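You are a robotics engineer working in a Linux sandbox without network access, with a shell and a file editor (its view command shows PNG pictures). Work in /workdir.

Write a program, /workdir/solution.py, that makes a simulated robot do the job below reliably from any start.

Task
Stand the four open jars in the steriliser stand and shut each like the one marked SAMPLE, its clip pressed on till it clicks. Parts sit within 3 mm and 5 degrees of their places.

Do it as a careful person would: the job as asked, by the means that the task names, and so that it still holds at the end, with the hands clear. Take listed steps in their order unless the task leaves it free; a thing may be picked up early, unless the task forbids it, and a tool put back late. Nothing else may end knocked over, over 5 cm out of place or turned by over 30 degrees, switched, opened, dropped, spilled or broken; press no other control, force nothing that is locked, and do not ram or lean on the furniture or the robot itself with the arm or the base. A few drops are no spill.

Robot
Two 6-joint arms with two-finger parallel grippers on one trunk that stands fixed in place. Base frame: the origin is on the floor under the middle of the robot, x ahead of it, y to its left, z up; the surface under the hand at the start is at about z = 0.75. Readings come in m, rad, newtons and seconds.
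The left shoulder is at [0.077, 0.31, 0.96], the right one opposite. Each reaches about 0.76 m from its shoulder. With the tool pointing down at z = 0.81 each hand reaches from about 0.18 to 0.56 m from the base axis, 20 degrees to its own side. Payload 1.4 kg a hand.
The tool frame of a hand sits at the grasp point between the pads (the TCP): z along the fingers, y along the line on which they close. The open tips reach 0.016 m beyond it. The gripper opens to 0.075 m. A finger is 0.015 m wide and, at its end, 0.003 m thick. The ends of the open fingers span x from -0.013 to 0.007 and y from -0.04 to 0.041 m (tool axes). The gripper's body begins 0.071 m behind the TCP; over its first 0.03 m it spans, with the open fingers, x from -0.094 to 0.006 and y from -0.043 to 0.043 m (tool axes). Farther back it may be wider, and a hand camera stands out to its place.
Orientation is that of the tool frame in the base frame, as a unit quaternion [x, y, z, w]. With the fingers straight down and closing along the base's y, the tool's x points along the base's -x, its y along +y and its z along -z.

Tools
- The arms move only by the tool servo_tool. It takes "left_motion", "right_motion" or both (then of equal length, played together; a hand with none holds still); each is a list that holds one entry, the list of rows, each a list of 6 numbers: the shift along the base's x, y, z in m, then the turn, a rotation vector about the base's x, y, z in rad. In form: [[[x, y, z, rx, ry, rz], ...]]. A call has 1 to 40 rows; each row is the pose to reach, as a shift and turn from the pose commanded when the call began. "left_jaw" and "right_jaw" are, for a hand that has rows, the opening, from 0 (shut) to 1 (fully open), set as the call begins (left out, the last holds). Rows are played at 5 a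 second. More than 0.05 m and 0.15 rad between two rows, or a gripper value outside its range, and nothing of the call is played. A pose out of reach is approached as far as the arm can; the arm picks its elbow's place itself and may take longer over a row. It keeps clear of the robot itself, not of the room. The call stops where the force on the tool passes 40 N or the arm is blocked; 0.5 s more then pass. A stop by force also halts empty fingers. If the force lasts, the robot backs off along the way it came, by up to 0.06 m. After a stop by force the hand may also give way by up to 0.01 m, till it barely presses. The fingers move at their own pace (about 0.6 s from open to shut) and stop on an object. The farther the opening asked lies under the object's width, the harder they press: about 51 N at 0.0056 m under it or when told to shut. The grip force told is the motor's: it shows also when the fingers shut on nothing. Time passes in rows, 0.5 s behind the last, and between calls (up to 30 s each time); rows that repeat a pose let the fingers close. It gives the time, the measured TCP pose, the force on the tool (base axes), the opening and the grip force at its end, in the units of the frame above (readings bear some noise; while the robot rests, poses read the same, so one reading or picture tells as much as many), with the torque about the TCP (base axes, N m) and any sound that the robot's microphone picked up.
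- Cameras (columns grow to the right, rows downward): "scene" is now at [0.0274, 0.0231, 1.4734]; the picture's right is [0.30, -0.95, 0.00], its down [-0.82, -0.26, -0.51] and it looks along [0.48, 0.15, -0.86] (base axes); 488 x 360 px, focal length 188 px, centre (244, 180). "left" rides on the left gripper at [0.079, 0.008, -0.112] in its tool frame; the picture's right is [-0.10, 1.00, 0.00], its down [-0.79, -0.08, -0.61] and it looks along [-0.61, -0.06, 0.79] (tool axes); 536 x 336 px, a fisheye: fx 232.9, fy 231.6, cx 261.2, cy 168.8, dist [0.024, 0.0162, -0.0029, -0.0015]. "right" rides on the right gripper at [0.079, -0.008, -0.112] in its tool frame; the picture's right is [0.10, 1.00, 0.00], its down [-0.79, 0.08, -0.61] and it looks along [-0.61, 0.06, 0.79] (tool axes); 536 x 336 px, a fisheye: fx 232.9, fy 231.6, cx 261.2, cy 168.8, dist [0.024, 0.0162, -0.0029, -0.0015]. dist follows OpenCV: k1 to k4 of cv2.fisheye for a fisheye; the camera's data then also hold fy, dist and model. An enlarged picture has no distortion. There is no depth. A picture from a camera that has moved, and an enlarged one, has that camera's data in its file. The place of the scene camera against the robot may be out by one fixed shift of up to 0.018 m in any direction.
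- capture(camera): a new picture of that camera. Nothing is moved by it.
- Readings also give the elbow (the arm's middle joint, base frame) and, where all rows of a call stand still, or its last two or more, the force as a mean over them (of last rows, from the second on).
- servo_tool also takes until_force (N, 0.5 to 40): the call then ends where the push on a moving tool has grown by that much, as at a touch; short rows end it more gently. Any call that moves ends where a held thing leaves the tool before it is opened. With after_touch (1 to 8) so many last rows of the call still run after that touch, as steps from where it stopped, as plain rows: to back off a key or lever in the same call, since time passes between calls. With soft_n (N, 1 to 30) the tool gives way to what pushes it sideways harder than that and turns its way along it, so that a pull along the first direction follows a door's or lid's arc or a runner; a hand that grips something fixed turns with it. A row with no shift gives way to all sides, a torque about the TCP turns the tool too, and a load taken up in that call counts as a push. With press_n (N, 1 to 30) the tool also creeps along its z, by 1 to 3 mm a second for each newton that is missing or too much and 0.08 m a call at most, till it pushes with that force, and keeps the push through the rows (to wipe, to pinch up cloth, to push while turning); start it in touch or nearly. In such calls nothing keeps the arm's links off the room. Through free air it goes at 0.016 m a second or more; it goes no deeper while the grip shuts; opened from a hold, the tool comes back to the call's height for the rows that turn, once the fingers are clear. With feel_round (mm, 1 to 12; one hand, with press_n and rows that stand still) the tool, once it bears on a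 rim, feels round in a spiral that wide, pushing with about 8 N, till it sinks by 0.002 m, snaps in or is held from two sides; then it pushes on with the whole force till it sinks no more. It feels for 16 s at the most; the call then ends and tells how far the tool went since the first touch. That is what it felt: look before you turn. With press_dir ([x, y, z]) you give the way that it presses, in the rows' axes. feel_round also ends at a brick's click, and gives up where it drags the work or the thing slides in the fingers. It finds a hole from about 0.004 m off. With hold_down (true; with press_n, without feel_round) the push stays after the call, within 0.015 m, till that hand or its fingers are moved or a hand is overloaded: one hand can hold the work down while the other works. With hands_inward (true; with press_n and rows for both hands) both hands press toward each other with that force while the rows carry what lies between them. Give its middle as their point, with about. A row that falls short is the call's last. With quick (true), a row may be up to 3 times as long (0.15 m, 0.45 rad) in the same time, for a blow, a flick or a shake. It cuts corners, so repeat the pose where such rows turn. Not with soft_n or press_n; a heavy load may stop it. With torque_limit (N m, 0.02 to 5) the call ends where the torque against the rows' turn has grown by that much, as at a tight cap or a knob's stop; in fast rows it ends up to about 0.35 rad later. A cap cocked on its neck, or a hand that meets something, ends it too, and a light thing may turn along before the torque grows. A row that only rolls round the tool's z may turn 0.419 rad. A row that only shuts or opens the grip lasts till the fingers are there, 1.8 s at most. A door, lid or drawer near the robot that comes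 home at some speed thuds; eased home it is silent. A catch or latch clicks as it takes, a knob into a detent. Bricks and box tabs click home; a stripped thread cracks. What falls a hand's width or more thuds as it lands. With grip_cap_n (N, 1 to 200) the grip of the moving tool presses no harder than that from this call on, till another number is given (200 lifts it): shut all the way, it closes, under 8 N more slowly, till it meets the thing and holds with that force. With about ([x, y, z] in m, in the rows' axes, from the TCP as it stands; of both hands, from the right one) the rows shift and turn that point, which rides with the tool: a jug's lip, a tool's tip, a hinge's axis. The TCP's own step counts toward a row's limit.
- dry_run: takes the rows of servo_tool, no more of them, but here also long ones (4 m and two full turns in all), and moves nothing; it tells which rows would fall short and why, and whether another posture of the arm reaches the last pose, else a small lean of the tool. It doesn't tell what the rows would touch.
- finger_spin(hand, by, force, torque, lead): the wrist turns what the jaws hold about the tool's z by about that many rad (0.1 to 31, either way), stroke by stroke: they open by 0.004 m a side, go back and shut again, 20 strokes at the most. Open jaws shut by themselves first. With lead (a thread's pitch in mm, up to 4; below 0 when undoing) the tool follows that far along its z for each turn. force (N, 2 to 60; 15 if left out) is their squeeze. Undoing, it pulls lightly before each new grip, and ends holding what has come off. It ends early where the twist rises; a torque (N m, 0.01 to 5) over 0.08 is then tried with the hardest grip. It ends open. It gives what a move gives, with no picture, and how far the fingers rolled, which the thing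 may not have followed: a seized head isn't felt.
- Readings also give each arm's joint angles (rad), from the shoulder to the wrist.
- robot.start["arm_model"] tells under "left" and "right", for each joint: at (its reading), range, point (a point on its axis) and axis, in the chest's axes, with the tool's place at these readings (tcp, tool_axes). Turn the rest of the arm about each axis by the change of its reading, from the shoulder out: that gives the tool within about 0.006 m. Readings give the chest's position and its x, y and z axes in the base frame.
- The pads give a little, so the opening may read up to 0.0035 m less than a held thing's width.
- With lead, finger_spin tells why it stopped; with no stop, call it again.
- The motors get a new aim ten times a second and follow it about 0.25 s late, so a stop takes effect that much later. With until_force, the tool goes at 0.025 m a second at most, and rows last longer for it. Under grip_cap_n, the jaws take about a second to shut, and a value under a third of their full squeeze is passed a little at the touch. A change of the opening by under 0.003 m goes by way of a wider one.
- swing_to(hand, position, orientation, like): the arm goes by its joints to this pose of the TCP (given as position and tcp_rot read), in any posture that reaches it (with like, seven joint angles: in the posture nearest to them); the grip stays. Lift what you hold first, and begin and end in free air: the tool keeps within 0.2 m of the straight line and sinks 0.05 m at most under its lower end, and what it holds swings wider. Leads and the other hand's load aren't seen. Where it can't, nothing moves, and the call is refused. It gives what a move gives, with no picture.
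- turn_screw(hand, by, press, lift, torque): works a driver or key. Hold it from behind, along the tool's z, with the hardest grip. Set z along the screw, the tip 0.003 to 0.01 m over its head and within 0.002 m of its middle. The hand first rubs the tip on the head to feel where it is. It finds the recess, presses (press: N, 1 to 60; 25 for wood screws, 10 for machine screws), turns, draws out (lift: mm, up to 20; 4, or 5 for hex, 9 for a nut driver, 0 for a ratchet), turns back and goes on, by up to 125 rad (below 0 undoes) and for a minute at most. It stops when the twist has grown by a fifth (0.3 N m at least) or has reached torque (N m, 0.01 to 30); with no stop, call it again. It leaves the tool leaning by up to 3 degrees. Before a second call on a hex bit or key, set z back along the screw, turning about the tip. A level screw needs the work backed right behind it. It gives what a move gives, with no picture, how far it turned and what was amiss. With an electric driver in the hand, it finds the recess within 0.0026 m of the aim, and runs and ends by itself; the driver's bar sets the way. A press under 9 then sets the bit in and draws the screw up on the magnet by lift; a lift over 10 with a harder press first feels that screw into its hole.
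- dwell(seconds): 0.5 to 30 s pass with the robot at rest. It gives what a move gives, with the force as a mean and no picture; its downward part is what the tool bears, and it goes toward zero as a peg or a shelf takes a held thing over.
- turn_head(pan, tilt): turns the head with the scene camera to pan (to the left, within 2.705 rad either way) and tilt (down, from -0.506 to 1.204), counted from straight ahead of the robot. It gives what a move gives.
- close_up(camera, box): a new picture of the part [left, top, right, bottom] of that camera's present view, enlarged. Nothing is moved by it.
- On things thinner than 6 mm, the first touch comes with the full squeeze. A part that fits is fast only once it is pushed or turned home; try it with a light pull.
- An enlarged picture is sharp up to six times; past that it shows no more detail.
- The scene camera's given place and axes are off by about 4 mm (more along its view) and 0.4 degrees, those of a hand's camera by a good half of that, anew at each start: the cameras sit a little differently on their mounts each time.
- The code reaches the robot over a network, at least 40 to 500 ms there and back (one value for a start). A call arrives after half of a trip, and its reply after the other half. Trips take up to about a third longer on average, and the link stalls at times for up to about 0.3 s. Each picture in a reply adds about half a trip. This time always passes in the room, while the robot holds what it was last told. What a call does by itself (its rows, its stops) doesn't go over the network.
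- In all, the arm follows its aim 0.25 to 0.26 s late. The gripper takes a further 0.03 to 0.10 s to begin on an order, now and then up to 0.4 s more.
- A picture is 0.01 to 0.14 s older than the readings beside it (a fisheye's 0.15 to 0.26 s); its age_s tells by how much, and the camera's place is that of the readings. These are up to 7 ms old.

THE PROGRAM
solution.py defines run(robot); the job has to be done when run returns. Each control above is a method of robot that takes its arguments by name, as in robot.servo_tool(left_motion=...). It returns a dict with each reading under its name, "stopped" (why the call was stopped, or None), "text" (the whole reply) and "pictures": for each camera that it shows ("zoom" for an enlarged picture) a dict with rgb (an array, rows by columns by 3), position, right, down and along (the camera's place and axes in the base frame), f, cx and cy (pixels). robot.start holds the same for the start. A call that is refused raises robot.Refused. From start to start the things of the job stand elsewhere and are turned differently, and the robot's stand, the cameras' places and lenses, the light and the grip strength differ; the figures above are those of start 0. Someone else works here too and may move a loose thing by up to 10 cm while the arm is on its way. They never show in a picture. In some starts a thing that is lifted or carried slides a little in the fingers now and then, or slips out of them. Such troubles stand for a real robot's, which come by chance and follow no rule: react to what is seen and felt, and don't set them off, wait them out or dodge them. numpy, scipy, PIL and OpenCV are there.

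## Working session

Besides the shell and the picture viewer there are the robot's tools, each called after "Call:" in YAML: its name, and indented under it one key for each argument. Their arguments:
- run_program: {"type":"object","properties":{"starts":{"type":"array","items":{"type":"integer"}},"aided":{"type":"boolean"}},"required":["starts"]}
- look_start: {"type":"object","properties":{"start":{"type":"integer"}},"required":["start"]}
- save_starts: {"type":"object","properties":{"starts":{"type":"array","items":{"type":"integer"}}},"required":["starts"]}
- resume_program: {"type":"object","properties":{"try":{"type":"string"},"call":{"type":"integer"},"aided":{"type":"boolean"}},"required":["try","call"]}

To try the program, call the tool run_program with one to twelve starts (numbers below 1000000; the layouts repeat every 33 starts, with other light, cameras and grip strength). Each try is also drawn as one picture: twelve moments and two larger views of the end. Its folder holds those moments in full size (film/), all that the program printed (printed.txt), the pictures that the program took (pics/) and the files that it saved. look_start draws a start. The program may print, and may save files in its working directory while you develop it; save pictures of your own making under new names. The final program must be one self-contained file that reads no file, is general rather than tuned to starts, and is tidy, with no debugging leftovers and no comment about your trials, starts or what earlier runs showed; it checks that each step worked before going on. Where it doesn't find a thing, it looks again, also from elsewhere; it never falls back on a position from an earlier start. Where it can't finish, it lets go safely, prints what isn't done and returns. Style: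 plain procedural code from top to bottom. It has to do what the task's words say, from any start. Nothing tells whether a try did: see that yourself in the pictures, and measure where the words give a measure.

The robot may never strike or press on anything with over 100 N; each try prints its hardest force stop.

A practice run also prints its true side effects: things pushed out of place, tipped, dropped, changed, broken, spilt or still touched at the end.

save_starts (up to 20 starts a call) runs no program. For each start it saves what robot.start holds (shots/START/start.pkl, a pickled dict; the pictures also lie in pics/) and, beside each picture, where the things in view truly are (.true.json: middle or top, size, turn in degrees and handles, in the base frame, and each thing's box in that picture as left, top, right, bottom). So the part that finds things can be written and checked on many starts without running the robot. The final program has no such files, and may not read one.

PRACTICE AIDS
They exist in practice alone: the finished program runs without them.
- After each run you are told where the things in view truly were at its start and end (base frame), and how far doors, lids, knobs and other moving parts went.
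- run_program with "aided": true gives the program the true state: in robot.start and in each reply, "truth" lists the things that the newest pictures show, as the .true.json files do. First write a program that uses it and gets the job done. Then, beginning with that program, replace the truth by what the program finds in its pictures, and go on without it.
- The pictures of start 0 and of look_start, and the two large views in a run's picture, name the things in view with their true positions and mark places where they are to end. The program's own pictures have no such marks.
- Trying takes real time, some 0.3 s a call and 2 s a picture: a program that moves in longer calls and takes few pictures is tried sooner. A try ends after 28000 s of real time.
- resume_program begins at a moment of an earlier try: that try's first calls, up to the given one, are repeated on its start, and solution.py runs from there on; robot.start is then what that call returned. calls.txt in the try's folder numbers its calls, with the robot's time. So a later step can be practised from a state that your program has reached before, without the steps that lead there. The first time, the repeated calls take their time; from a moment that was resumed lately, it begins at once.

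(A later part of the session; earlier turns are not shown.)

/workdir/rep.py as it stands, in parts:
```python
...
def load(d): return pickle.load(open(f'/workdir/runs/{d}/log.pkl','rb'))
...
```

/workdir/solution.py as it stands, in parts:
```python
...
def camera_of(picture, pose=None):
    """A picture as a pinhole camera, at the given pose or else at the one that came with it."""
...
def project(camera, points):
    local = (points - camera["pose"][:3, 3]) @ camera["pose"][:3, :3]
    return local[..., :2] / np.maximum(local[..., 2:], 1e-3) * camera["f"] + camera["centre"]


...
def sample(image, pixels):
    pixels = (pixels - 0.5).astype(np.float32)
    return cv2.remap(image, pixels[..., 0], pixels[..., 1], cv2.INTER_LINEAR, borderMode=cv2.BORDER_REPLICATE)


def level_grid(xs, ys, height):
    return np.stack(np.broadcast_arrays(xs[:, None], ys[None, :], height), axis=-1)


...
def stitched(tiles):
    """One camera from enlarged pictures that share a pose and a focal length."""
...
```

```bash
cd /workdir && cat > t90.py <<'E'
import glob, json, re, os, pickle, numpy as np, cv2
from PIL import Image
import solution as S
def cam(p):
    d=json.load(open(p[:-4]+'.json')); d['rgb']=np.asarray(Image.open(p).convert('RGB')); return S.camera_of(d)
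stands={193:(.41,.11),194:(.464,.068),195:(.404,.219),196:(.46,.06),197:(.41,.16),198:(.46,.16),199:(.51,.06),200:(.46,.16),201:(.406,.11),202:(.457,.059),203:(.51,.06),204:(.41,.01)}
out={}
for r in sorted(glob.glob('runs/044_*')):
    st=int(r[-3:])
    ps=sorted(glob.glob(r+'/pics/*_zoom.png'),key=lambda p:int(os.path.basename(p).split('_')[0]))
    sc=[json.load(open(p[:-4]+'.json'))['position'][2]>1.3 for p in ps]
    s=''.join('z' if x else '.' for x in sc)
    groups=[(m.start(),m.end()) for m in re.finditer('z{6,}',s)][1:]
    views=[]
    for a,b in groups:
        v=S.stitched([cam(p) for p in ps[b-6:b]])
        views.append(v)
    res=[]
    for k in range(len(views)-1):
        A,B=views[k],views[k+1]
        xs,ys=np.arange(.8,.12,-.002),np.arange(.7,-.45,-.002)
        g=S.level_grid(xs,ys,.79)
        ia,ib=(cv2.GaussianBlur(S.sample(V['rgb'],S.project(V,g)),(0,0),1.2) for V in (A,B))
        ib2=ib*np.median(ia/np.maximum(ib,1))
        d=(np.abs(ia-ib2).max(2)>22).astype(np.uint8)
        d=cv2.morphologyEx(d,cv2.MORPH_CLOSE,np.ones((9,9),np.uint8))
        n,lab,stt,c=cv2.connectedComponentsWithStats(d)
        bl=[(round(xs[int(c[i][1])],2),round(ys[int(c[i][0])],2),int(stt[i][4])) for i in range(1,n) if stt[i][4]>70]
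        on=[b for b in bl if np.hypot(b[0]-stands[st][0]-.02,b[1]-stands[st][1])<.115]
        off=[b for b in bl if b not in on]
        hand=ps[groups[k][1]:groups[k+1][0]]
        res.append((k,on,off,hand))
        if len(on)!=1 or len(off)!=1: print(st,k,'on',[tuple(map(float,b)) for b in on],'off',[tuple(map(float,b)) for b in off][:4],len(hand))
    out[st]=res
pickle.dump(out,open('/tmp/moves044.pkl','wb'))
E
python3 t90.py 2>&1 | cut -c1-200
```

```text
193 3 on [] off [(0.59, 0.29, 2033.0), (0.31, -0.26, 1154.0)] 3
193 5 on [] off [(0.49, 0.47, 747.0), (0.31, 0.68, 294.0), (0.3, 0.25, 505.0), (0.25, 0.69, 253.0)] 4
193 6 on [(0.49, 0.07, 949.0)] off [(0.37, 0.47, 3689.0), (0.26, 0.69, 107.0)] 4
193 7 on [(0.48, 0.17, 590.0)] off [(0.38, 0.46, 3736.0), (0.25, 0.69, 236.0), (0.16, 0.67, 90.0)] 3
193 8 on [(0.36, 0.06, 1079.0)] off [(0.37, 0.46, 2777.0), (0.25, 0.69, 237.0)] 5
193 11 on [(0.49, 0.17, 1001.0)] off [(0.43, -0.06, 717.0), (0.31, 0.68, 243.0), (0.25, 0.69, 361.0), (0.18, 0.59, 279.0)] 3
193 16 on [] off [(0.58, 0.12, 846.0), (0.31, -0.16, 622.0), (0.29, 0.68, 635.0), (0.18, 0.58, 118.0)] 5
193 17 on [(0.39, 0.07, 483.0)] off [(0.31, -0.16, 622.0), (0.32, 0.07, 82.0)] 4
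193 18 on [] off [(0.55, -0.1, 758.0), (0.25, 0.17, 640.0)] 5
194 0 on [(0.52, 0.02, 1095.0)] off [(0.6, 0.24, 1688.0), (0.13, 0.67, 115.0)] 3
194 1 on [(0.52, 0.12, 1048.0)] off [(0.49, 0.25, 1169.0), (0.13, 0.67, 142.0)] 3
194 2 on [] off [(0.4, 0.27, 2118.0), (0.13, 0.68, 207.0)] 1
194 3 on [(0.42, 0.02, 1127.0)] off [(0.26, 0.17, 1308.0), (0.13, 0.67, 135.0)] 3
194 4 on [(0.42, 0.12, 1124.0)] off [(0.44, 0.27, 1130.0), (0.13, 0.67, 110.0)] 3
194 5 on [] off [(0.49, 0.42, 1885.0), (0.31, 0.43, 246.0), (0.3, -0.08, 437.0), (0.3, 0.68, 249.0)] 5
194 6 on [(0.55, 0.02, 553.0)] off [(0.36, 0.43, 1113.0), (0.13, 0.68, 207.0)] 4
194 7 on [(0.55, 0.12, 544.0)] off [(0.42, 0.43, 1156.0), (0.25, 0.69, 211.0), (0.13, 0.67, 143.0)] 4
194 8 on [(0.44, 0.02, 639.0)] off [(0.3, -0.08, 438.0), (0.16, -0.43, 368.0), (0.13, 0.68, 156.0)] 3
194 9 on [(0.44, 0.13, 614.0)] off [(0.43, 0.42, 3228.0), (0.13, 0.68, 212.0)] 4
194 10 on [(0.55, 0.02, 999.0)] off [(0.3, 0.68, 245.0), (0.29, -0.18, 578.0), (0.25, 0.69, 305.0)] 4
194 11 on [(0.55, 0.12, 1026.0)] off [(0.42, -0.11, 644.0), (0.13, 0.68, 186.0)] 3
194 12 on [(0.44, 0.02, 955.0)] off [(0.27, -0.27, 703.0), (0.16, -0.42, 413.0), (0.13, 0.68, 206.0)] 3
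194 13 on [(0.44, 0.13, 935.0)] off [(0.6, -0.05, 760.0), (0.13, 0.68, 152.0)] 3
194 14 on [(0.56, 0.02, 508.0)] off [(0.6, 0.12, 770.0), (0.29, 0.68, 653.0), (0.13, 0.67, 224.0)] 4
194 15 on [(0.54, 0.12, 420.0)] off [(0.29, 0.04, 587.0), (0.13, 0.68, 172.0)] 3
194 16 on [(0.45, 0.02, 465.0)] off [(0.41, -0.2, 744.0), (0.16, -0.43, 254.0), (0.13, 0.67, 142.0)] 3
194 17 on [] off [(0.57, -0.21, 727.0), (0.3, 0.01, 701.0), (0.13, 0.68, 176.0)] 5
195 0 on [(0.46, 0.18, 1185.0)] off [(0.29, 0.39, 1181.0), (0.32, 0.69, 83.0), (0.13, 0.67, 119.0)] 3
195 1 on [(0.46, 0.28, 1209.0)] off [(0.3, 0.67, 93.0), (0.24, 0.14, 1184.0), (0.13, 0.67, 84.0)] 3
195 2 on [(0.36, 0.18, 1179.0)] off [(0.54, 0.4, 1798.0), (0.13, 0.67, 98.0)] 3
195 3 on [(0.36, 0.28, 1203.0)] off [(0.22, 0.24, 1303.0), (0.13, 0.67, 98.0)] 6
195 4 on [(0.48, 0.19, 738.0)] off [(0.38, 0.58, 4179.0), (0.3, 0.68, 269.0), (0.25, 0.69, 313.0), (0.18, 0.56, 185.0)] 3
195 5 on [(0.48, 0.29, 557.0)] off [(0.38, 0.57, 3982.0), (0.25, 0.69, 248.0)] 3
195 7 on [(0.36, 0.29, 777.0)] off [(0.5, 0.57, 781.0), (0.13, 0.67, 97.0)] 4
195 8 on [(0.49, 0.19, 984.0)] off [(0.4, 0.01, 688.0), (0.3, 0.68, 257.0), (0.25, 0.69, 276.0), (0.19, 0.56, 206.0)] 5
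195 9 on [(0.49, 0.29, 1038.0)] off [(0.49, 0.05, 772.0), (0.31, 0.68, 227.0), (0.13, 0.67, 100.0)] 6
195 10 on [(0.38, 0.19, 985.0)] off [(0.31, 0.68, 170.0), (0.25, -0.04, 618.0), (0.13, 0.67, 99.0)] 5
195 11 on [(0.38, 0.29, 971.0)] off [(0.57, -0.06, 846.0), (0.31, 0.69, 134.0), (0.13, 0.67, 103.0)] 4
195 12 on [(0.49, 0.19, 629.0)] off [(0.56, 0.17, 846.0), (0.29, 0.68, 558.0), (0.13, 0.67, 96.0)] 3
195 13 on [(0.49, 0.29, 557.0)] off [(0.22, -0.12, 646.0), (0.13, 0.67, 90.0)] 5
195 14 on [(0.37, 0.18, 590.0)] off [(0.29, -0.12, 668.0), (0.28, 0.68, 154.0), (0.13, 0.67, 87.0)] 5
195 15 on [] off [(0.43, -0.08, 767.0), (0.26, 0.47, 596.0), (0.13, 0.67, 120.0)] 5
195 16 on [] off [(0.34, 0.49, 717.0), (0.29, 0.68, 594.0), (0.26, 0.47, 597.0), (0.13, 0.67, 119.0)] 3
196 0 on [] off [(0.6, 0.0, 913.0), (0.32, -0.02, 738.0), (0.29, 0.67, 822.0), (0.19, 0.66, 83.0)] 4
196 1 on [(0.53, 0.01, 1149.0)] off [(0.29, 0.67, 826.0), (0.29, 0.24, 1318.0)] 3
196 2 on [(0.53, 0.11, 1152.0)] off [(0.46, 0.25, 1256.0), (0.32, 0.68, 83.0)] 3
196 3 on [(0.43, 0.01, 1134.0)] off [(0.28, 0.07, 1301.0), (0.13, 0.66, 72.0)] 3
196 4 on [] off [(0.65, 0.24, 2110.0), (0.31, 0.27, 1473.0), (0.13, 0.65, 260.0)] 3
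196 6 on [(0.55, 0.01, 545.0)] off [(0.55, 0.41, 714.0), (0.31, 0.68, 360.0), (0.25, 0.68, 464.0)] 5
196 7 on [] off [(0.4, 0.42, 681.0), (0.31, 0.12, 416.0), (0.25, 0.69, 307.0)] 5
196 8 on [(0.55, 0.12, 918.0)] off [(0.31, 0.12, 418.0), (0.25, 0.68, 283.0), (0.13, 0.66, 179.0)] 5
196 9 on [(0.44, 0.01, 695.0)] off [(0.48, 0.42, 670.0), (0.13, 0.66, 184.0)] 4
196 11 on [] off [(0.31, 0.68, 347.0), (0.25, 0.68, 497.0)] 3
196 12 on [(0.56, 0.01, 1003.0)] off [(0.61, -0.26, 794.0), (0.13, 0.65, 259.0)] 4
196 13 on [(0.56, 0.12, 1008.0)] off [(0.62, -0.1, 827.0), (0.13, 0.66, 220.0)] 3
196 15 on [(0.45, 0.12, 948.0)] off [(0.31, 0.67, 380.0), (0.27, -0.16, 772.0), (0.13, 0.66, 315.0)] 4
196 16 on [(0.56, 0.01, 626.0)] off [(0.32, -0.02, 740.0), (0.29, 0.67, 769.0), (0.13, 0.65, 249.0)] 3
196 17 on [(0.56, 0.11, 681.0)] off [(0.42, -0.1, 693.0), (0.14, 0.63, 71.0)] 4
196 18 on [(0.46, 0.01, 511.0), (0.39, 0.03, 76.0)] off [(0.43, -0.26, 732.0), (0.17, -0.42, 293.0), (0.13, 0.65, 271.0)] 5
197 0 on [] off [(0.35, -0.02, 584.0), (0.31, 0.67, 131.0), (0.26, 0.17, 654.0), (0.15, 0.67, 157.0)] 3
197 2 on [(0.48, 0.22, 1142.0)] off [(0.3, 0.68, 254.0), (0.24, 0.31, 1176.0), (0.15, 0.67, 226.0)] 3
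197 3 on [(0.38, 0.12, 1159.0)] off [(0.6, 0.32, 1932.0), (0.3, 0.68, 288.0), (0.15, 0.67, 218.0)] 3
197 4 on [(0.38, 0.22, 1171.0)] off [(0.58, 0.11, 1927.0), (0.31, 0.68, 205.0), (0.14, 0.67, 89.0)] 3
197 5 on [(0.5, 0.13, 570.0)] off [(0.43, 0.53, 690.0), (0.3, 0.68, 222.0), (0.25, 0.69, 192.0), (0.15, 0.67, 93.0)] 3
197 6 on [(0.5, 0.23, 556.0)] off [(0.28, 0.52, 694.0), (0.14, 0.67, 128.0)] 3
197 7 on [(0.4, 0.13, 567.0)] off [(0.36, 0.53, 586.0), (0.14, 0.67, 127.0)] 3
197 9 on [(0.5, 0.13, 1009.0)] off [(0.3, 0.68, 235.0), (0.27, -0.01, 584.0), (0.25, 0.69, 207.0), (0.15, 0.67, 95.0)] 3
197 10 on [(0.5, 0.23, 1030.0)] off [(0.35, -0.02, 583.0), (0.14, 0.67, 88.0)] 3
197 11 on [] off [] 1
197 12 on [(0.4, 0.13, 991.0)] off [(0.36, -0.17, 622.0), (0.14, 0.67, 138.0)] 4
197 14 on [(0.51, 0.13, 569.0)] off [(0.51, -0.05, 834.0), (0.17, -0.43, 229.0), (0.15, 0.67, 152.0)] 3
197 15 on [] off [(0.54, 0.22, 1387.0), (0.29, 0.68, 602.0), (0.15, 0.67, 119.0)] 3
197 16 on [(0.4, 0.13, 568.0), (0.34, 0.13, 93.0)] off [(0.55, 0.01, 773.0), (0.15, 0.67, 176.0)] 5
197 17 on [] off [(0.56, -0.08, 837.0), (0.36, 0.02, 673.0)] 3
198 0 on [] off [(0.6, 0.07, 717.0), (0.31, -0.26, 457.0), (0.19, 0.68, 103.0), (0.13, 0.66, 250.0)] 5
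198 1 on [(0.52, 0.11, 1160.0)] off [(0.49, 0.43, 1343.0), (0.13, 0.66, 98.0)] 3
198 4 on [(0.43, 0.21, 1175.0)] off [(0.63, 0.27, 1737.0), (0.13, 0.65, 143.0)] 3
198 5 on [(0.55, 0.11, 558.0)] off [(0.44, 0.51, 3691.0), (0.31, 0.68, 278.0), (0.25, 0.69, 275.0), (0.13, 0.66, 160.0)] 4
198 6 on [(0.55, 0.22, 572.0)] off [(0.43, 0.51, 3367.0), (0.31, 0.68, 272.0), (0.25, 0.69, 275.0), (0.13, 0.66, 123.0)] 6
198 7 on [(0.45, 0.12, 568.0)] off [(0.33, 0.51, 598.0), (0.31, 0.68, 272.0), (0.25, 0.69, 291.0), (0.13, 0.66, 107.0)] 4
198 9 on [(0.55, 0.11, 1011.0)] off [(0.32, -0.11, 614.0), (0.31, 0.68, 263.0), (0.25, 0.69, 276.0), (0.13, 0.67, 141.0)] 3
198 10 on [(0.55, 0.22, 1012.0)] off [(0.51, -0.13, 680.0), (0.13, 0.66, 178.0)] 3
198 11 on [(0.45, 0.12, 953.0)] off [(0.38, -0.21, 619.0), (0.13, 0.66, 171.0)] 3
198 12 on [] off [(0.61, -0.09, 807.0), (0.36, 0.0, 584.0), (0.13, 0.67, 133.0)] 3
198 13 on [(0.45, 0.22, 963.0)] off [(0.36, 0.0, 585.0), (0.13, 0.66, 204.0)] 3
198 14 on [(0.56, 0.12, 591.0)] off [(0.48, -0.02, 591.0), (0.29, 0.68, 633.0), (0.13, 0.66, 167.0)] 3
198 16 on [] off [(0.17, -0.44, 132.0), (0.13, 0.67, 211.0)] 1
198 17 on [] off [(0.59, -0.01, 712.0), (0.37, 0.01, 623.0), (0.28, 0.69, 87.0), (0.19, 0.69, 75.0)] 5
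198 18 on [(0.44, 0.11, 586.0)] off [(0.37, 0.01, 623.0), (0.19, 0.68, 137.0), (0.13, 0.67, 295.0)] 3
198 19 on [] off [(0.34, 0.3, 700.0), (0.31, -0.26, 452.0), (0.19, 0.68, 96.0), (0.16, -0.43, 174.0)] 4
199 0 on [] off [(0.68, 0.07, 1944.0), (0.35, -0.08, 1211.0), (0.17, 0.69, 80.0)] 3
199 1 on [] off [(0.65, -0.03, 857.0), (0.16, -0.42, 474.0)] 2
199 2 on [(0.57, 0.02, 1246.0)] off [(0.53, 0.34, 1508.0), (0.31, 0.68, 338.0)] 3
199 3 on [(0.57, 0.12, 1231.0)] off [(0.31, 0.07, 1341.0), (0.31, 0.68, 356.0), (0.17, 0.69, 107.0)] 3
199 4 on [] off [(0.37, 0.24, 2530.0), (0.17, 0.69, 106.0)] 1
199 7 on [] off [(0.58, 0.42, 811.0), (0.48, 0.42, 312.0), (0.38, 0.43, 548.0), (0.35, -0.11, 426.0)] 4
199 9 on [(0.59, 0.12, 554.0)] off [(0.47, 0.42, 3269.0), (0.25, 0.68, 338.0)] 4
199 10 on [(0.49, 0.02, 673.0)] off [(0.47, 0.42, 3407.0), (0.31, 0.68, 307.0), (0.25, 0.68, 475.0)] 7
199 11 on [(0.49, 0.12, 702.0)] off [(0.41, 0.42, 1831.0), (0.31, 0.68, 307.0), (0.25, 0.69, 415.0)] 4
199 12 on [(0.6, 0.02, 1042.0)] off [(0.3, 0.15, 859.0), (0.22, 0.68, 72.0), (0.16, -0.42, 478.0)] 3
199 13 on [(0.6, 0.12, 1061.0)] off [(0.36, -0.19, 707.0), (0.31, 0.68, 321.0), (0.24, 0.68, 514.0)] 4
199 14 on [(0.5, 0.02, 974.0)] off [(0.39, -0.28, 693.0), (0.18, 0.69, 111.0)] 5
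199 15 on [] off [(0.65, -0.03, 852.0), (0.35, 0.24, 746.0)] 3
199 16 on [(0.49, 0.12, 987.0)] off [(0.35, 0.24, 746.0), (0.32, 0.69, 73.0)] 4
199 17 on [(0.6, 0.03, 753.0)] off [(0.55, -0.19, 825.0), (0.16, -0.43, 277.0)] 3
199 18 on [] off [(0.46, -0.13, 563.0), (0.35, -0.02, 743.0), (0.13, 0.67, 87.0)] 3
199 19 on [(0.6, 0.12, 728.0)] off [(0.35, -0.02, 746.0), (0.29, 0.67, 767.0), (0.2, 0.69, 297.0), (0.13, 0.67, 95.0)] 4
199 21 on [] off [(0.67, -0.2, 871.0), (0.35, 0.01, 720.0), (0.13, 0.67, 86.0)] 4
200 0 on [(0.52, 0.12, 1250.0)] off [(0.52, 0.36, 1649.0), (0.29, 0.67, 87.0)] 3
200 3 on [] off [(0.66, 0.34, 2311.0), (0.3, 0.31, 1506.0)] 3
200 5 on [(0.55, 0.12, 540.0)] off [(0.57, 0.52, 78.0), (0.51, 0.53, 341.0), (0.37, 0.53, 2260.0), (0.3, 0.68, 239.0)] 4
200 7 on [(0.44, 0.12, 664.0)] off [(0.43, 0.53, 2974.0), (0.26, 0.69, 109.0)] 4
200 9 on [(0.55, 0.12, 1008.0)] off [(0.31, -0.1, 700.0), (0.3, 0.68, 238.0), (0.26, 0.69, 128.0)] 6
200 13 on [(0.55, 0.13, 714.0)] off [(0.38, -0.03, 662.0), (0.29, 0.68, 587.0)] 3
200 15 on [(0.45, 0.13, 620.0), (0.38, 0.13, 75.0)] off [(0.61, -0.0, 922.0), (0.16, -0.43, 251.0)] 3
201 4 on [(0.49, 0.07, 519.0)] off [(0.49, 0.47, 552.0), (0.3, 0.68, 278.0), (0.25, 0.69, 369.0)] 3
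201 6 on [(0.37, 0.06, 656.0)] off [(0.28, 0.46, 607.0), (0.25, 0.69, 239.0)] 3
201 8 on [(0.49, 0.07, 959.0)] off [(0.56, -0.1, 795.0), (0.17, 0.68, 103.0)] 3
201 9 on [(0.49, 0.17, 967.0)] off [(0.3, 0.68, 284.0), (0.24, 0.68, 494.0), (0.24, -0.09, 606.0)] 3
201 10 on [(0.38, 0.07, 917.0)] off [(0.34, -0.17, 614.0), (0.17, 0.68, 91.0)] 3
201 12 on [(0.49, 0.07, 484.0)] off [(0.33, -0.09, 638.0), (0.29, 0.67, 750.0), (0.22, 0.69, 72.0), (0.17, 0.68, 208.0)] 3
201 13 on [(0.49, 0.17, 427.0)] off [(0.57, -0.01, 866.0), (0.17, 0.68, 81.0), (0.16, -0.43, 306.0)] 3
202 0 on [(0.59, 0.07, 868.0)] off [(0.3, -0.07, 837.0), (0.29, 0.68, 687.0), (0.17, 0.69, 121.0), (0.13, 0.66, 95.0)] 5
202 1 on [(0.52, 0.02, 1125.0)] off [(0.45, 0.22, 1159.0), (0.29, 0.68, 617.0), (0.17, 0.69, 104.0)] 3
202 2 on [(0.52, 0.12, 1082.0)] off [(0.35, 0.24, 1057.0), (0.17, 0.69, 105.0)] 5
202 5 on [(0.54, 0.02, 536.0)] off [(0.44, 0.43, 3364.0), (0.31, 0.68, 289.0), (0.25, 0.69, 348.0)] 4
202 7 on [(0.43, 0.02, 693.0)] off [(0.42, 0.42, 2805.0), (0.16, 0.68, 240.0)] 3
202 8 on [(0.43, 0.12, 659.0)] off [(0.33, 0.42, 824.0), (0.31, 0.68, 283.0), (0.25, 0.69, 418.0), (0.16, 0.68, 226.0)] 7
202 9 on [(0.54, 0.02, 993.0)] off [(0.35, -0.2, 625.0), (0.32, 0.69, 83.0), (0.18, 0.69, 149.0), (0.13, 0.66, 86.0)] 3
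202 10 on [(0.54, 0.13, 1014.0)] off [(0.61, -0.06, 818.0), (0.18, 0.69, 115.0), (0.13, 0.67, 102.0)] 3
202 11 on [] off [] 2
202 13 on [(0.44, 0.12, 934.0)] off [(0.31, 0.68, 167.0), (0.25, -0.01, 758.0), (0.18, 0.69, 182.0), (0.13, 0.67, 143.0)] 3
202 14 on [(0.55, 0.02, 561.0)] off [(0.3, -0.07, 837.0), (0.29, 0.68, 654.0)] 3
202 15 on [(0.55, 0.13, 509.0)] off [(0.39, -0.09, 727.0), (0.28, 0.68, 153.0)] 4
202 16 on [(0.44, 0.02, 490.0)] off [(0.51, -0.18, 941.0), (0.17, 0.69, 93.0), (0.16, -0.43, 331.0), (0.13, 0.67, 110.0)] 4
202 17 on [] off [(0.62, -0.16, 775.0), (0.31, -0.29, 569.0), (0.28, 0.69, 156.0), (0.16, -0.43, 323.0)] 4
202 18 on [] off [(0.35, -0.14, 570.0), (0.31, -0.29, 513.0)] 6
202 19 on [] off [(0.35, -0.14, 580.0), (0.29, -0.29, 564.0)] 4
202 20 on [] off [(0.31, -0.29, 75.0), (0.13, 0.68, 143.0)] 7
202 21 on [] off [(0.3, 0.01, 772.0), (0.3, -0.29, 598.0)] 5
203 1 on [] off [(0.47, 0.29, 559.0), (0.43, 0.3, 77.0)] 1
203 3 on [] off [(0.36, 0.2, 2555.0)] 1
203 5 on [(0.48, 0.13, 1167.0)] off [(0.68, 0.15, 1864.0), (0.17, 0.69, 96.0)] 4
203 6 on [] off [(0.59, 0.44, 423.0), (0.3, 0.68, 262.0), (0.25, 0.69, 314.0)] 1
203 7 on [(0.6, 0.03, 572.0)] off [(0.49, 0.44, 3163.0), (0.24, 0.69, 244.0)] 4
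203 8 on [(0.61, 0.13, 539.0)] off [(0.48, 0.43, 3769.0), (0.25, 0.69, 328.0)] 4
203 9 on [] off [(0.48, 0.43, 3268.0), (0.36, 0.01, 418.0)] 4
203 10 on [(0.5, 0.03, 574.0)] off [(0.36, 0.01, 424.0), (0.17, -0.42, 384.0)] 4
203 12 on [(0.61, 0.03, 1059.0)] off [(0.35, -0.08, 726.0), (0.16, -0.42, 365.0)] 3
203 13 on [(0.61, 0.13, 1046.0)] off [(0.32, -0.17, 802.0), (0.3, 0.68, 257.0), (0.24, 0.69, 390.0), (0.17, 0.69, 80.0)] 3
203 14 on [(0.51, 0.03, 1000.0)] off [(0.36, -0.28, 706.0), (0.17, 0.69, 80.0)] 3
203 16 on [(0.62, 0.03, 628.0)] off [(0.68, -0.19, 968.0), (0.16, -0.42, 179.0)] 3
203 17 on [(0.61, 0.13, 666.0)] off [(0.52, -0.09, 839.0), (0.29, 0.68, 637.0), (0.17, 0.69, 80.0), (0.12, 0.67, 76.0)] 3
203 18 on [(0.51, 0.03, 518.0)] off [(0.47, -0.24, 816.0), (0.17, 0.69, 80.0)] 3
203 19 on [] off [(0.64, -0.13, 871.0), (0.42, 0.22, 703.0)] 4
204 0 on [] off [(0.32, 0.23, 682.0), (0.22, 0.07, 751.0)] 3
204 4 on [] off [(0.61, 0.22, 2145.0), (0.37, 0.3, 1153.0)] 3
204 6 on [(0.49, -0.03, 645.0)] off [(0.35, 0.39, 577.0), (0.3, 0.68, 210.0), (0.25, 0.69, 205.0)] 4
204 7 on [(0.49, 0.08, 553.0)] off [(0.49, 0.39, 675.0), (0.25, 0.69, 173.0)] 4
204 8 on [(0.38, -0.03, 1047.0)] off [(0.44, 0.37, 83.0), (0.3, 0.39, 1256.0), (0.3, 0.68, 237.0), (0.25, 0.69, 283.0)] 7
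204 9 on [(0.38, 0.08, 740.0)] off [(0.38, 0.38, 3407.0), (0.3, 0.68, 238.0), (0.25, 0.69, 277.0)] 3
204 11 on [(0.5, 0.08, 1020.0)] off [(0.32, 0.23, 688.0), (0.3, 0.68, 212.0), (0.25, 0.69, 352.0)] 5
204 14 on [(0.5, -0.03, 621.0)] off [(0.55, -0.25, 819.0), (0.16, -0.42, 402.0)] 3
204 17 on [] off [(0.56, -0.29, 997.0), (0.29, 0.14, 631.0)] 3
```

```bash
cd /workdir && cat > t91.py <<'E'
import pickle,sys
from PIL import Image, ImageDraw
out=pickle.load(open('/tmp/moves044.pkl','rb'))
sel=[tuple(map(int,a.split(':'))) for a in sys.argv[1:]]
s=190
W=Image.new('RGB',(8*s,((len(sel)+1)//2)*s))
for i,(st,k) in enumerate(sel):
    hand=out[st][k][3]
    hand=hand if len(hand)<=4 else [hand[0]]+hand[-3:]
    for j,p in enumerate(hand):
        im=Image.open(p).convert('RGB'); w,h=im.size
        im=im.resize((s-4,s-4))
        ImageDraw.Draw(im).text((3,3),f'{st}:{k} {p.split("/")[-1][:-9]}',fill='yellow')
        W.paste(im,((i%2)*4*s+j*s,(i//2)*s))
W.save('pics/m044.png')
E
python3 t91.py 193:5 194:5 196:7 199:7 203:9 197:15 198:12 198:16 195:16 202:18 202:19 202:20 196:11 202:11
```

```text
(no output)
```

View /workdir/pics/m044.png

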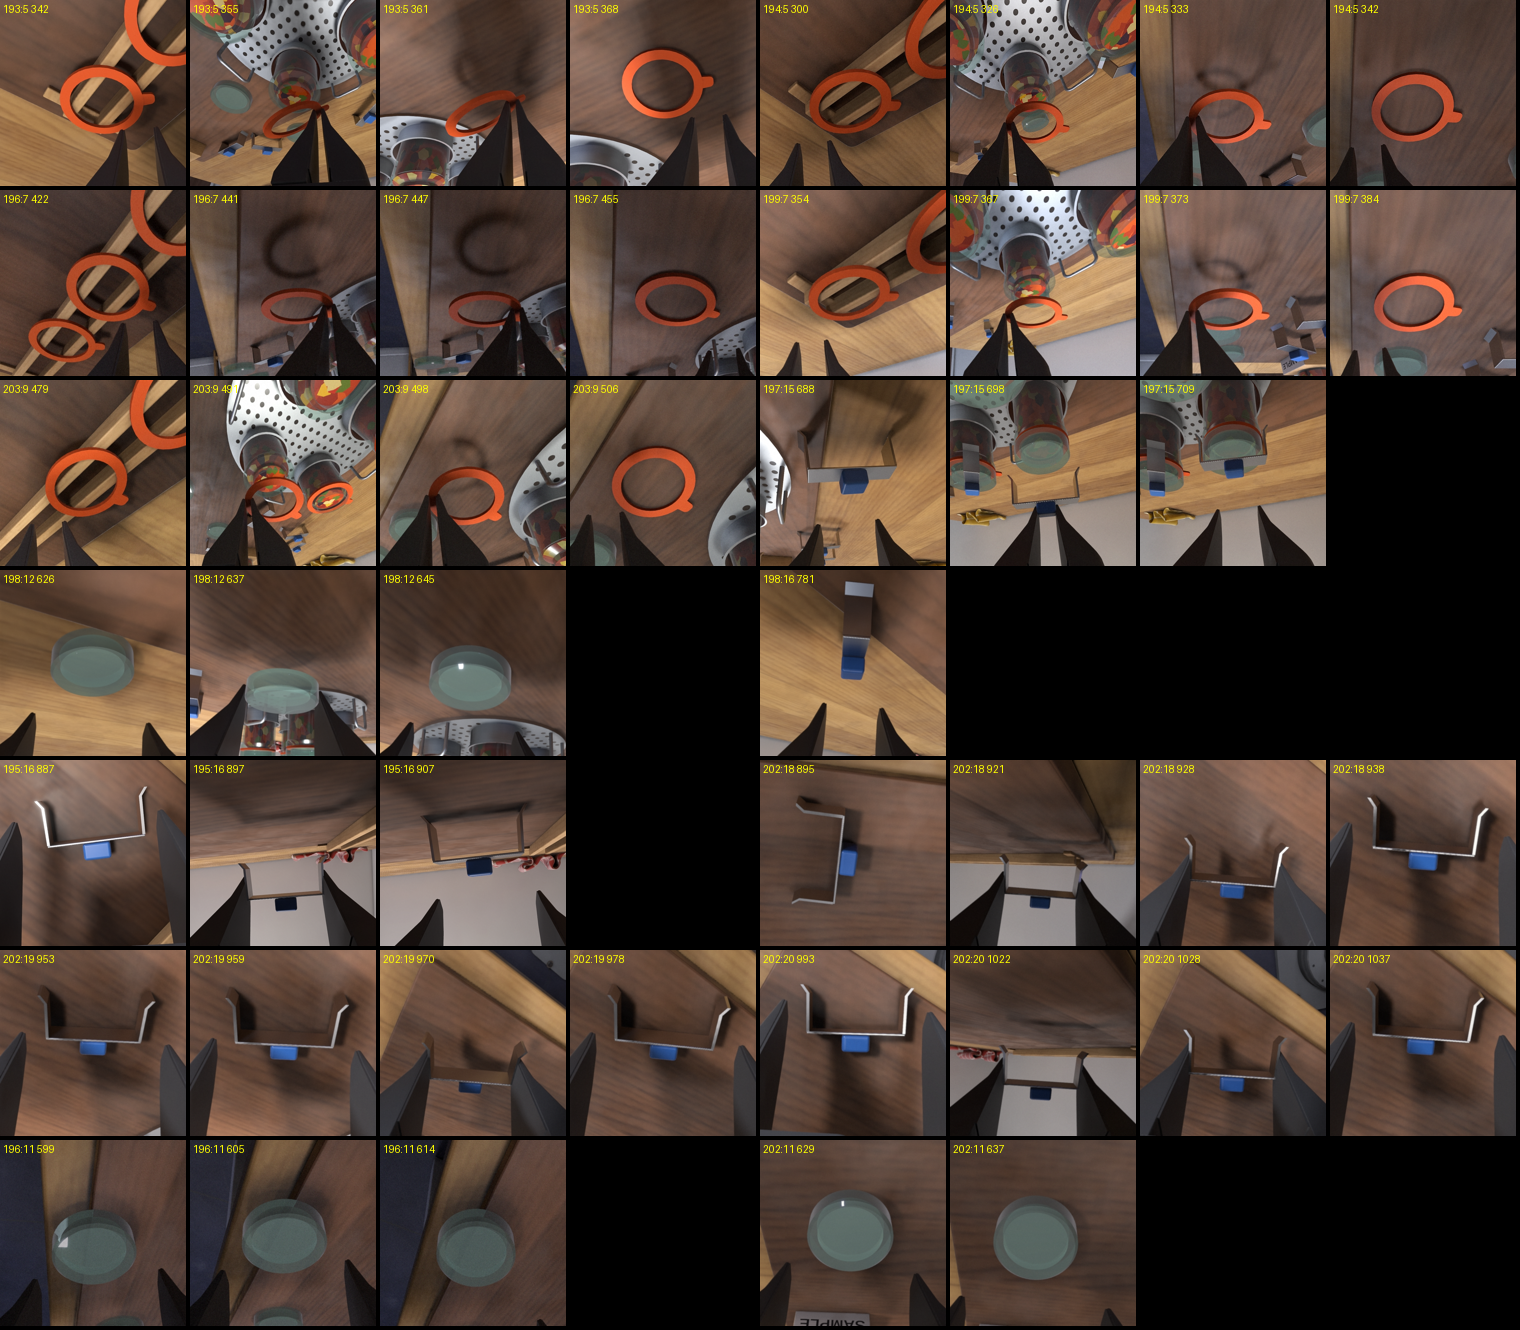

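```bash
cd /workdir && python3 t91.py 194:2 194:4 197:11 197:12 199:4 199:5 203:1 203:2 203:3 203:4 203:6 203:7; python3 - <<'E'
import pickle
out=pickle.load(open('/tmp/moves044.pkl','rb'))
for st,k,lo,hi in ((194,2,160,180),(197,11,478,497),(199,4,216,234),(203,1,153,178),(203,3,218,237),(203,6,313,340),(198,16,713,732)):
    L=[l.split() for l in open(f'/workdir/runs/044_start{st}/calls.txt')]
    print(st,k,' '.join(f"{l[3][:2]}{float(l[1])-float(L[i-1][1]):.1f}" for i,l in enumerate(L) if lo+5<i+1<hi-3))
E
```

```text
194 2 se5.8 sw1.0 se3.9 se1.0 cl0.3 se5.7 se3.8 sw1.0 se3.8 cl0.3 cl0.4
197 11 se8.2 sw1.0 se4.1 se1.0 cl0.2 se3.5 se6.2 sw1.0 se3.7 cl0.3
199 4 se6.5 sw1.0 se3.8 se1.0 cl0.3 se7.5 sw1.0 se3.8 cl0.2
203 1 se6.1 sw0.9 se3.8 se1.0 cl0.2 se5.5 se2.0 se2.0 se2.2 se3.0 se2.2 se2.4 se4.0 sw1.0 se3.7 cl0.3
203 3 se6.7 sw1.0 se4.0 se0.9 cl0.3 se5.9 se4.8 sw1.0 se3.7 cl0.3
203 6 se6.5 sw1.0 se3.7 se1.0 cl0.2 se2.9 se2.0 se2.0 se1.9 se2.0 se2.4 se2.9 se2.0 se2.5 se4.1 sw1.0 se3.8 cl0.2
198 16 se27.3 sw1.0 se4.1 se1.0 cl0.2 se3.1 se5.8 sw0.9 se3.8 cl0.2
```

View /workdir/pics/m044.png

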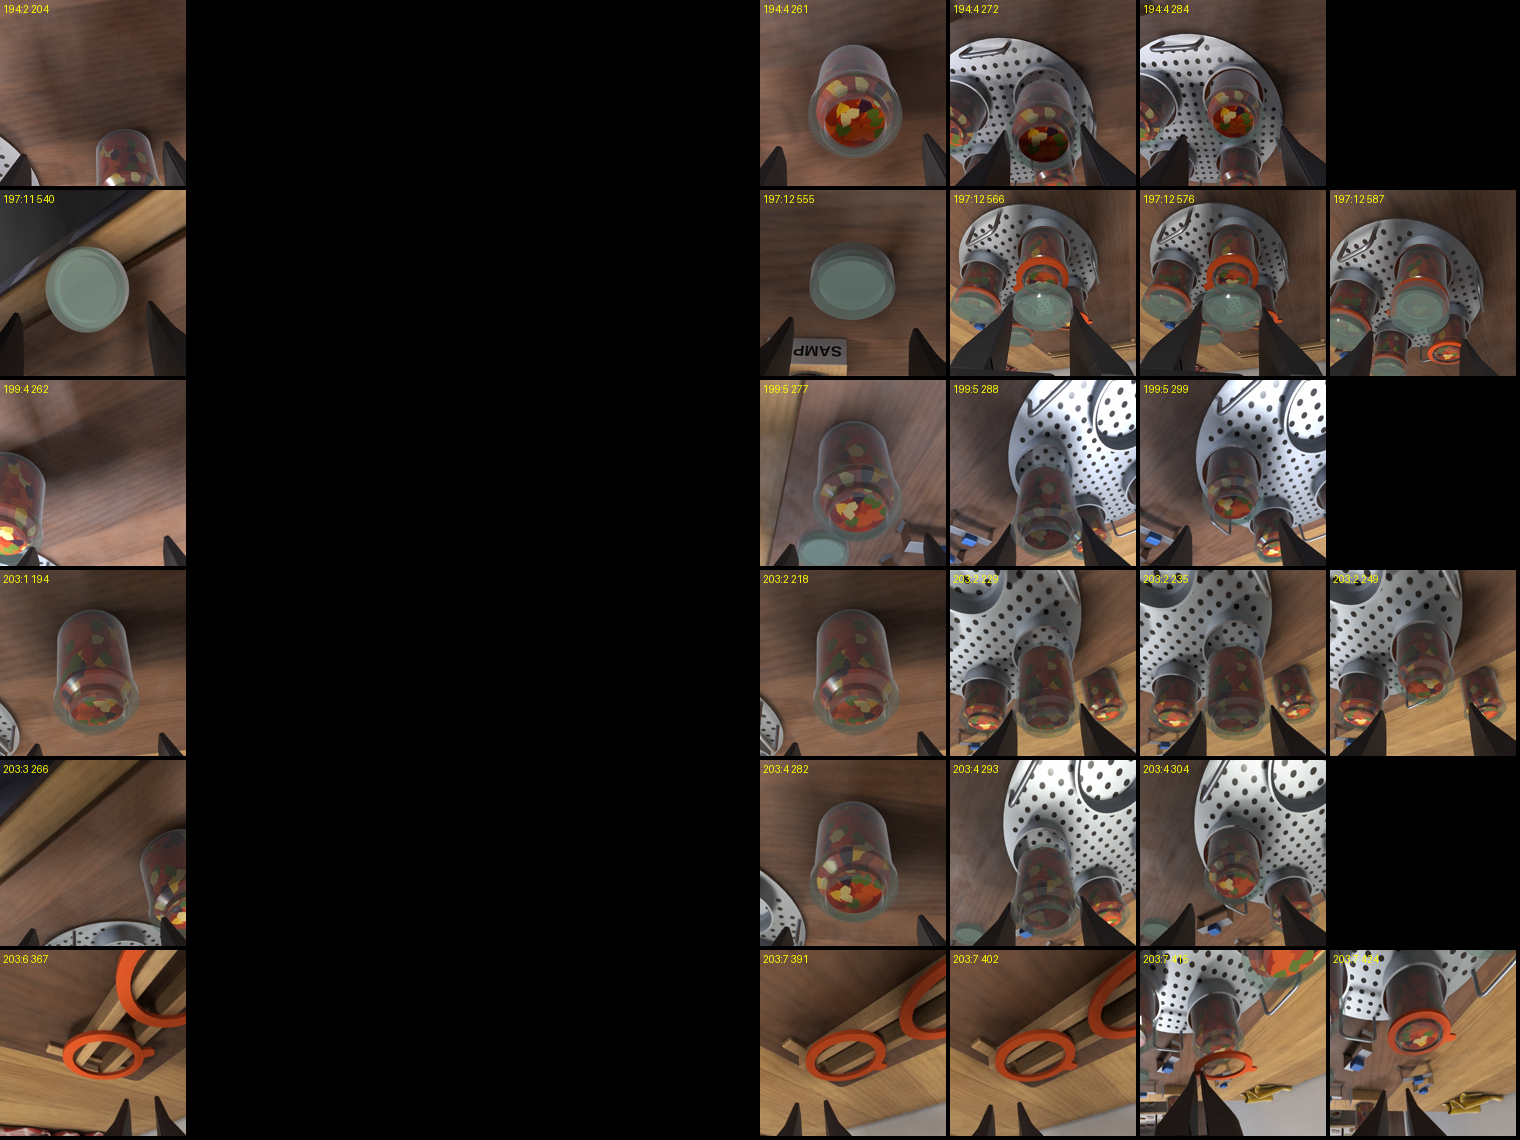

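```bash
cd /workdir && md5sum solution.py runs/044_start204/solution.py && grep -n -E "open\(|pickle|truth|import os" solution.py
```

```text
6676009a33e6acf1b09e6248f53ae9f4  solution.py
6676009a33e6acf1b09e6248f53ae9f4  runs/044_start204/solution.py
```

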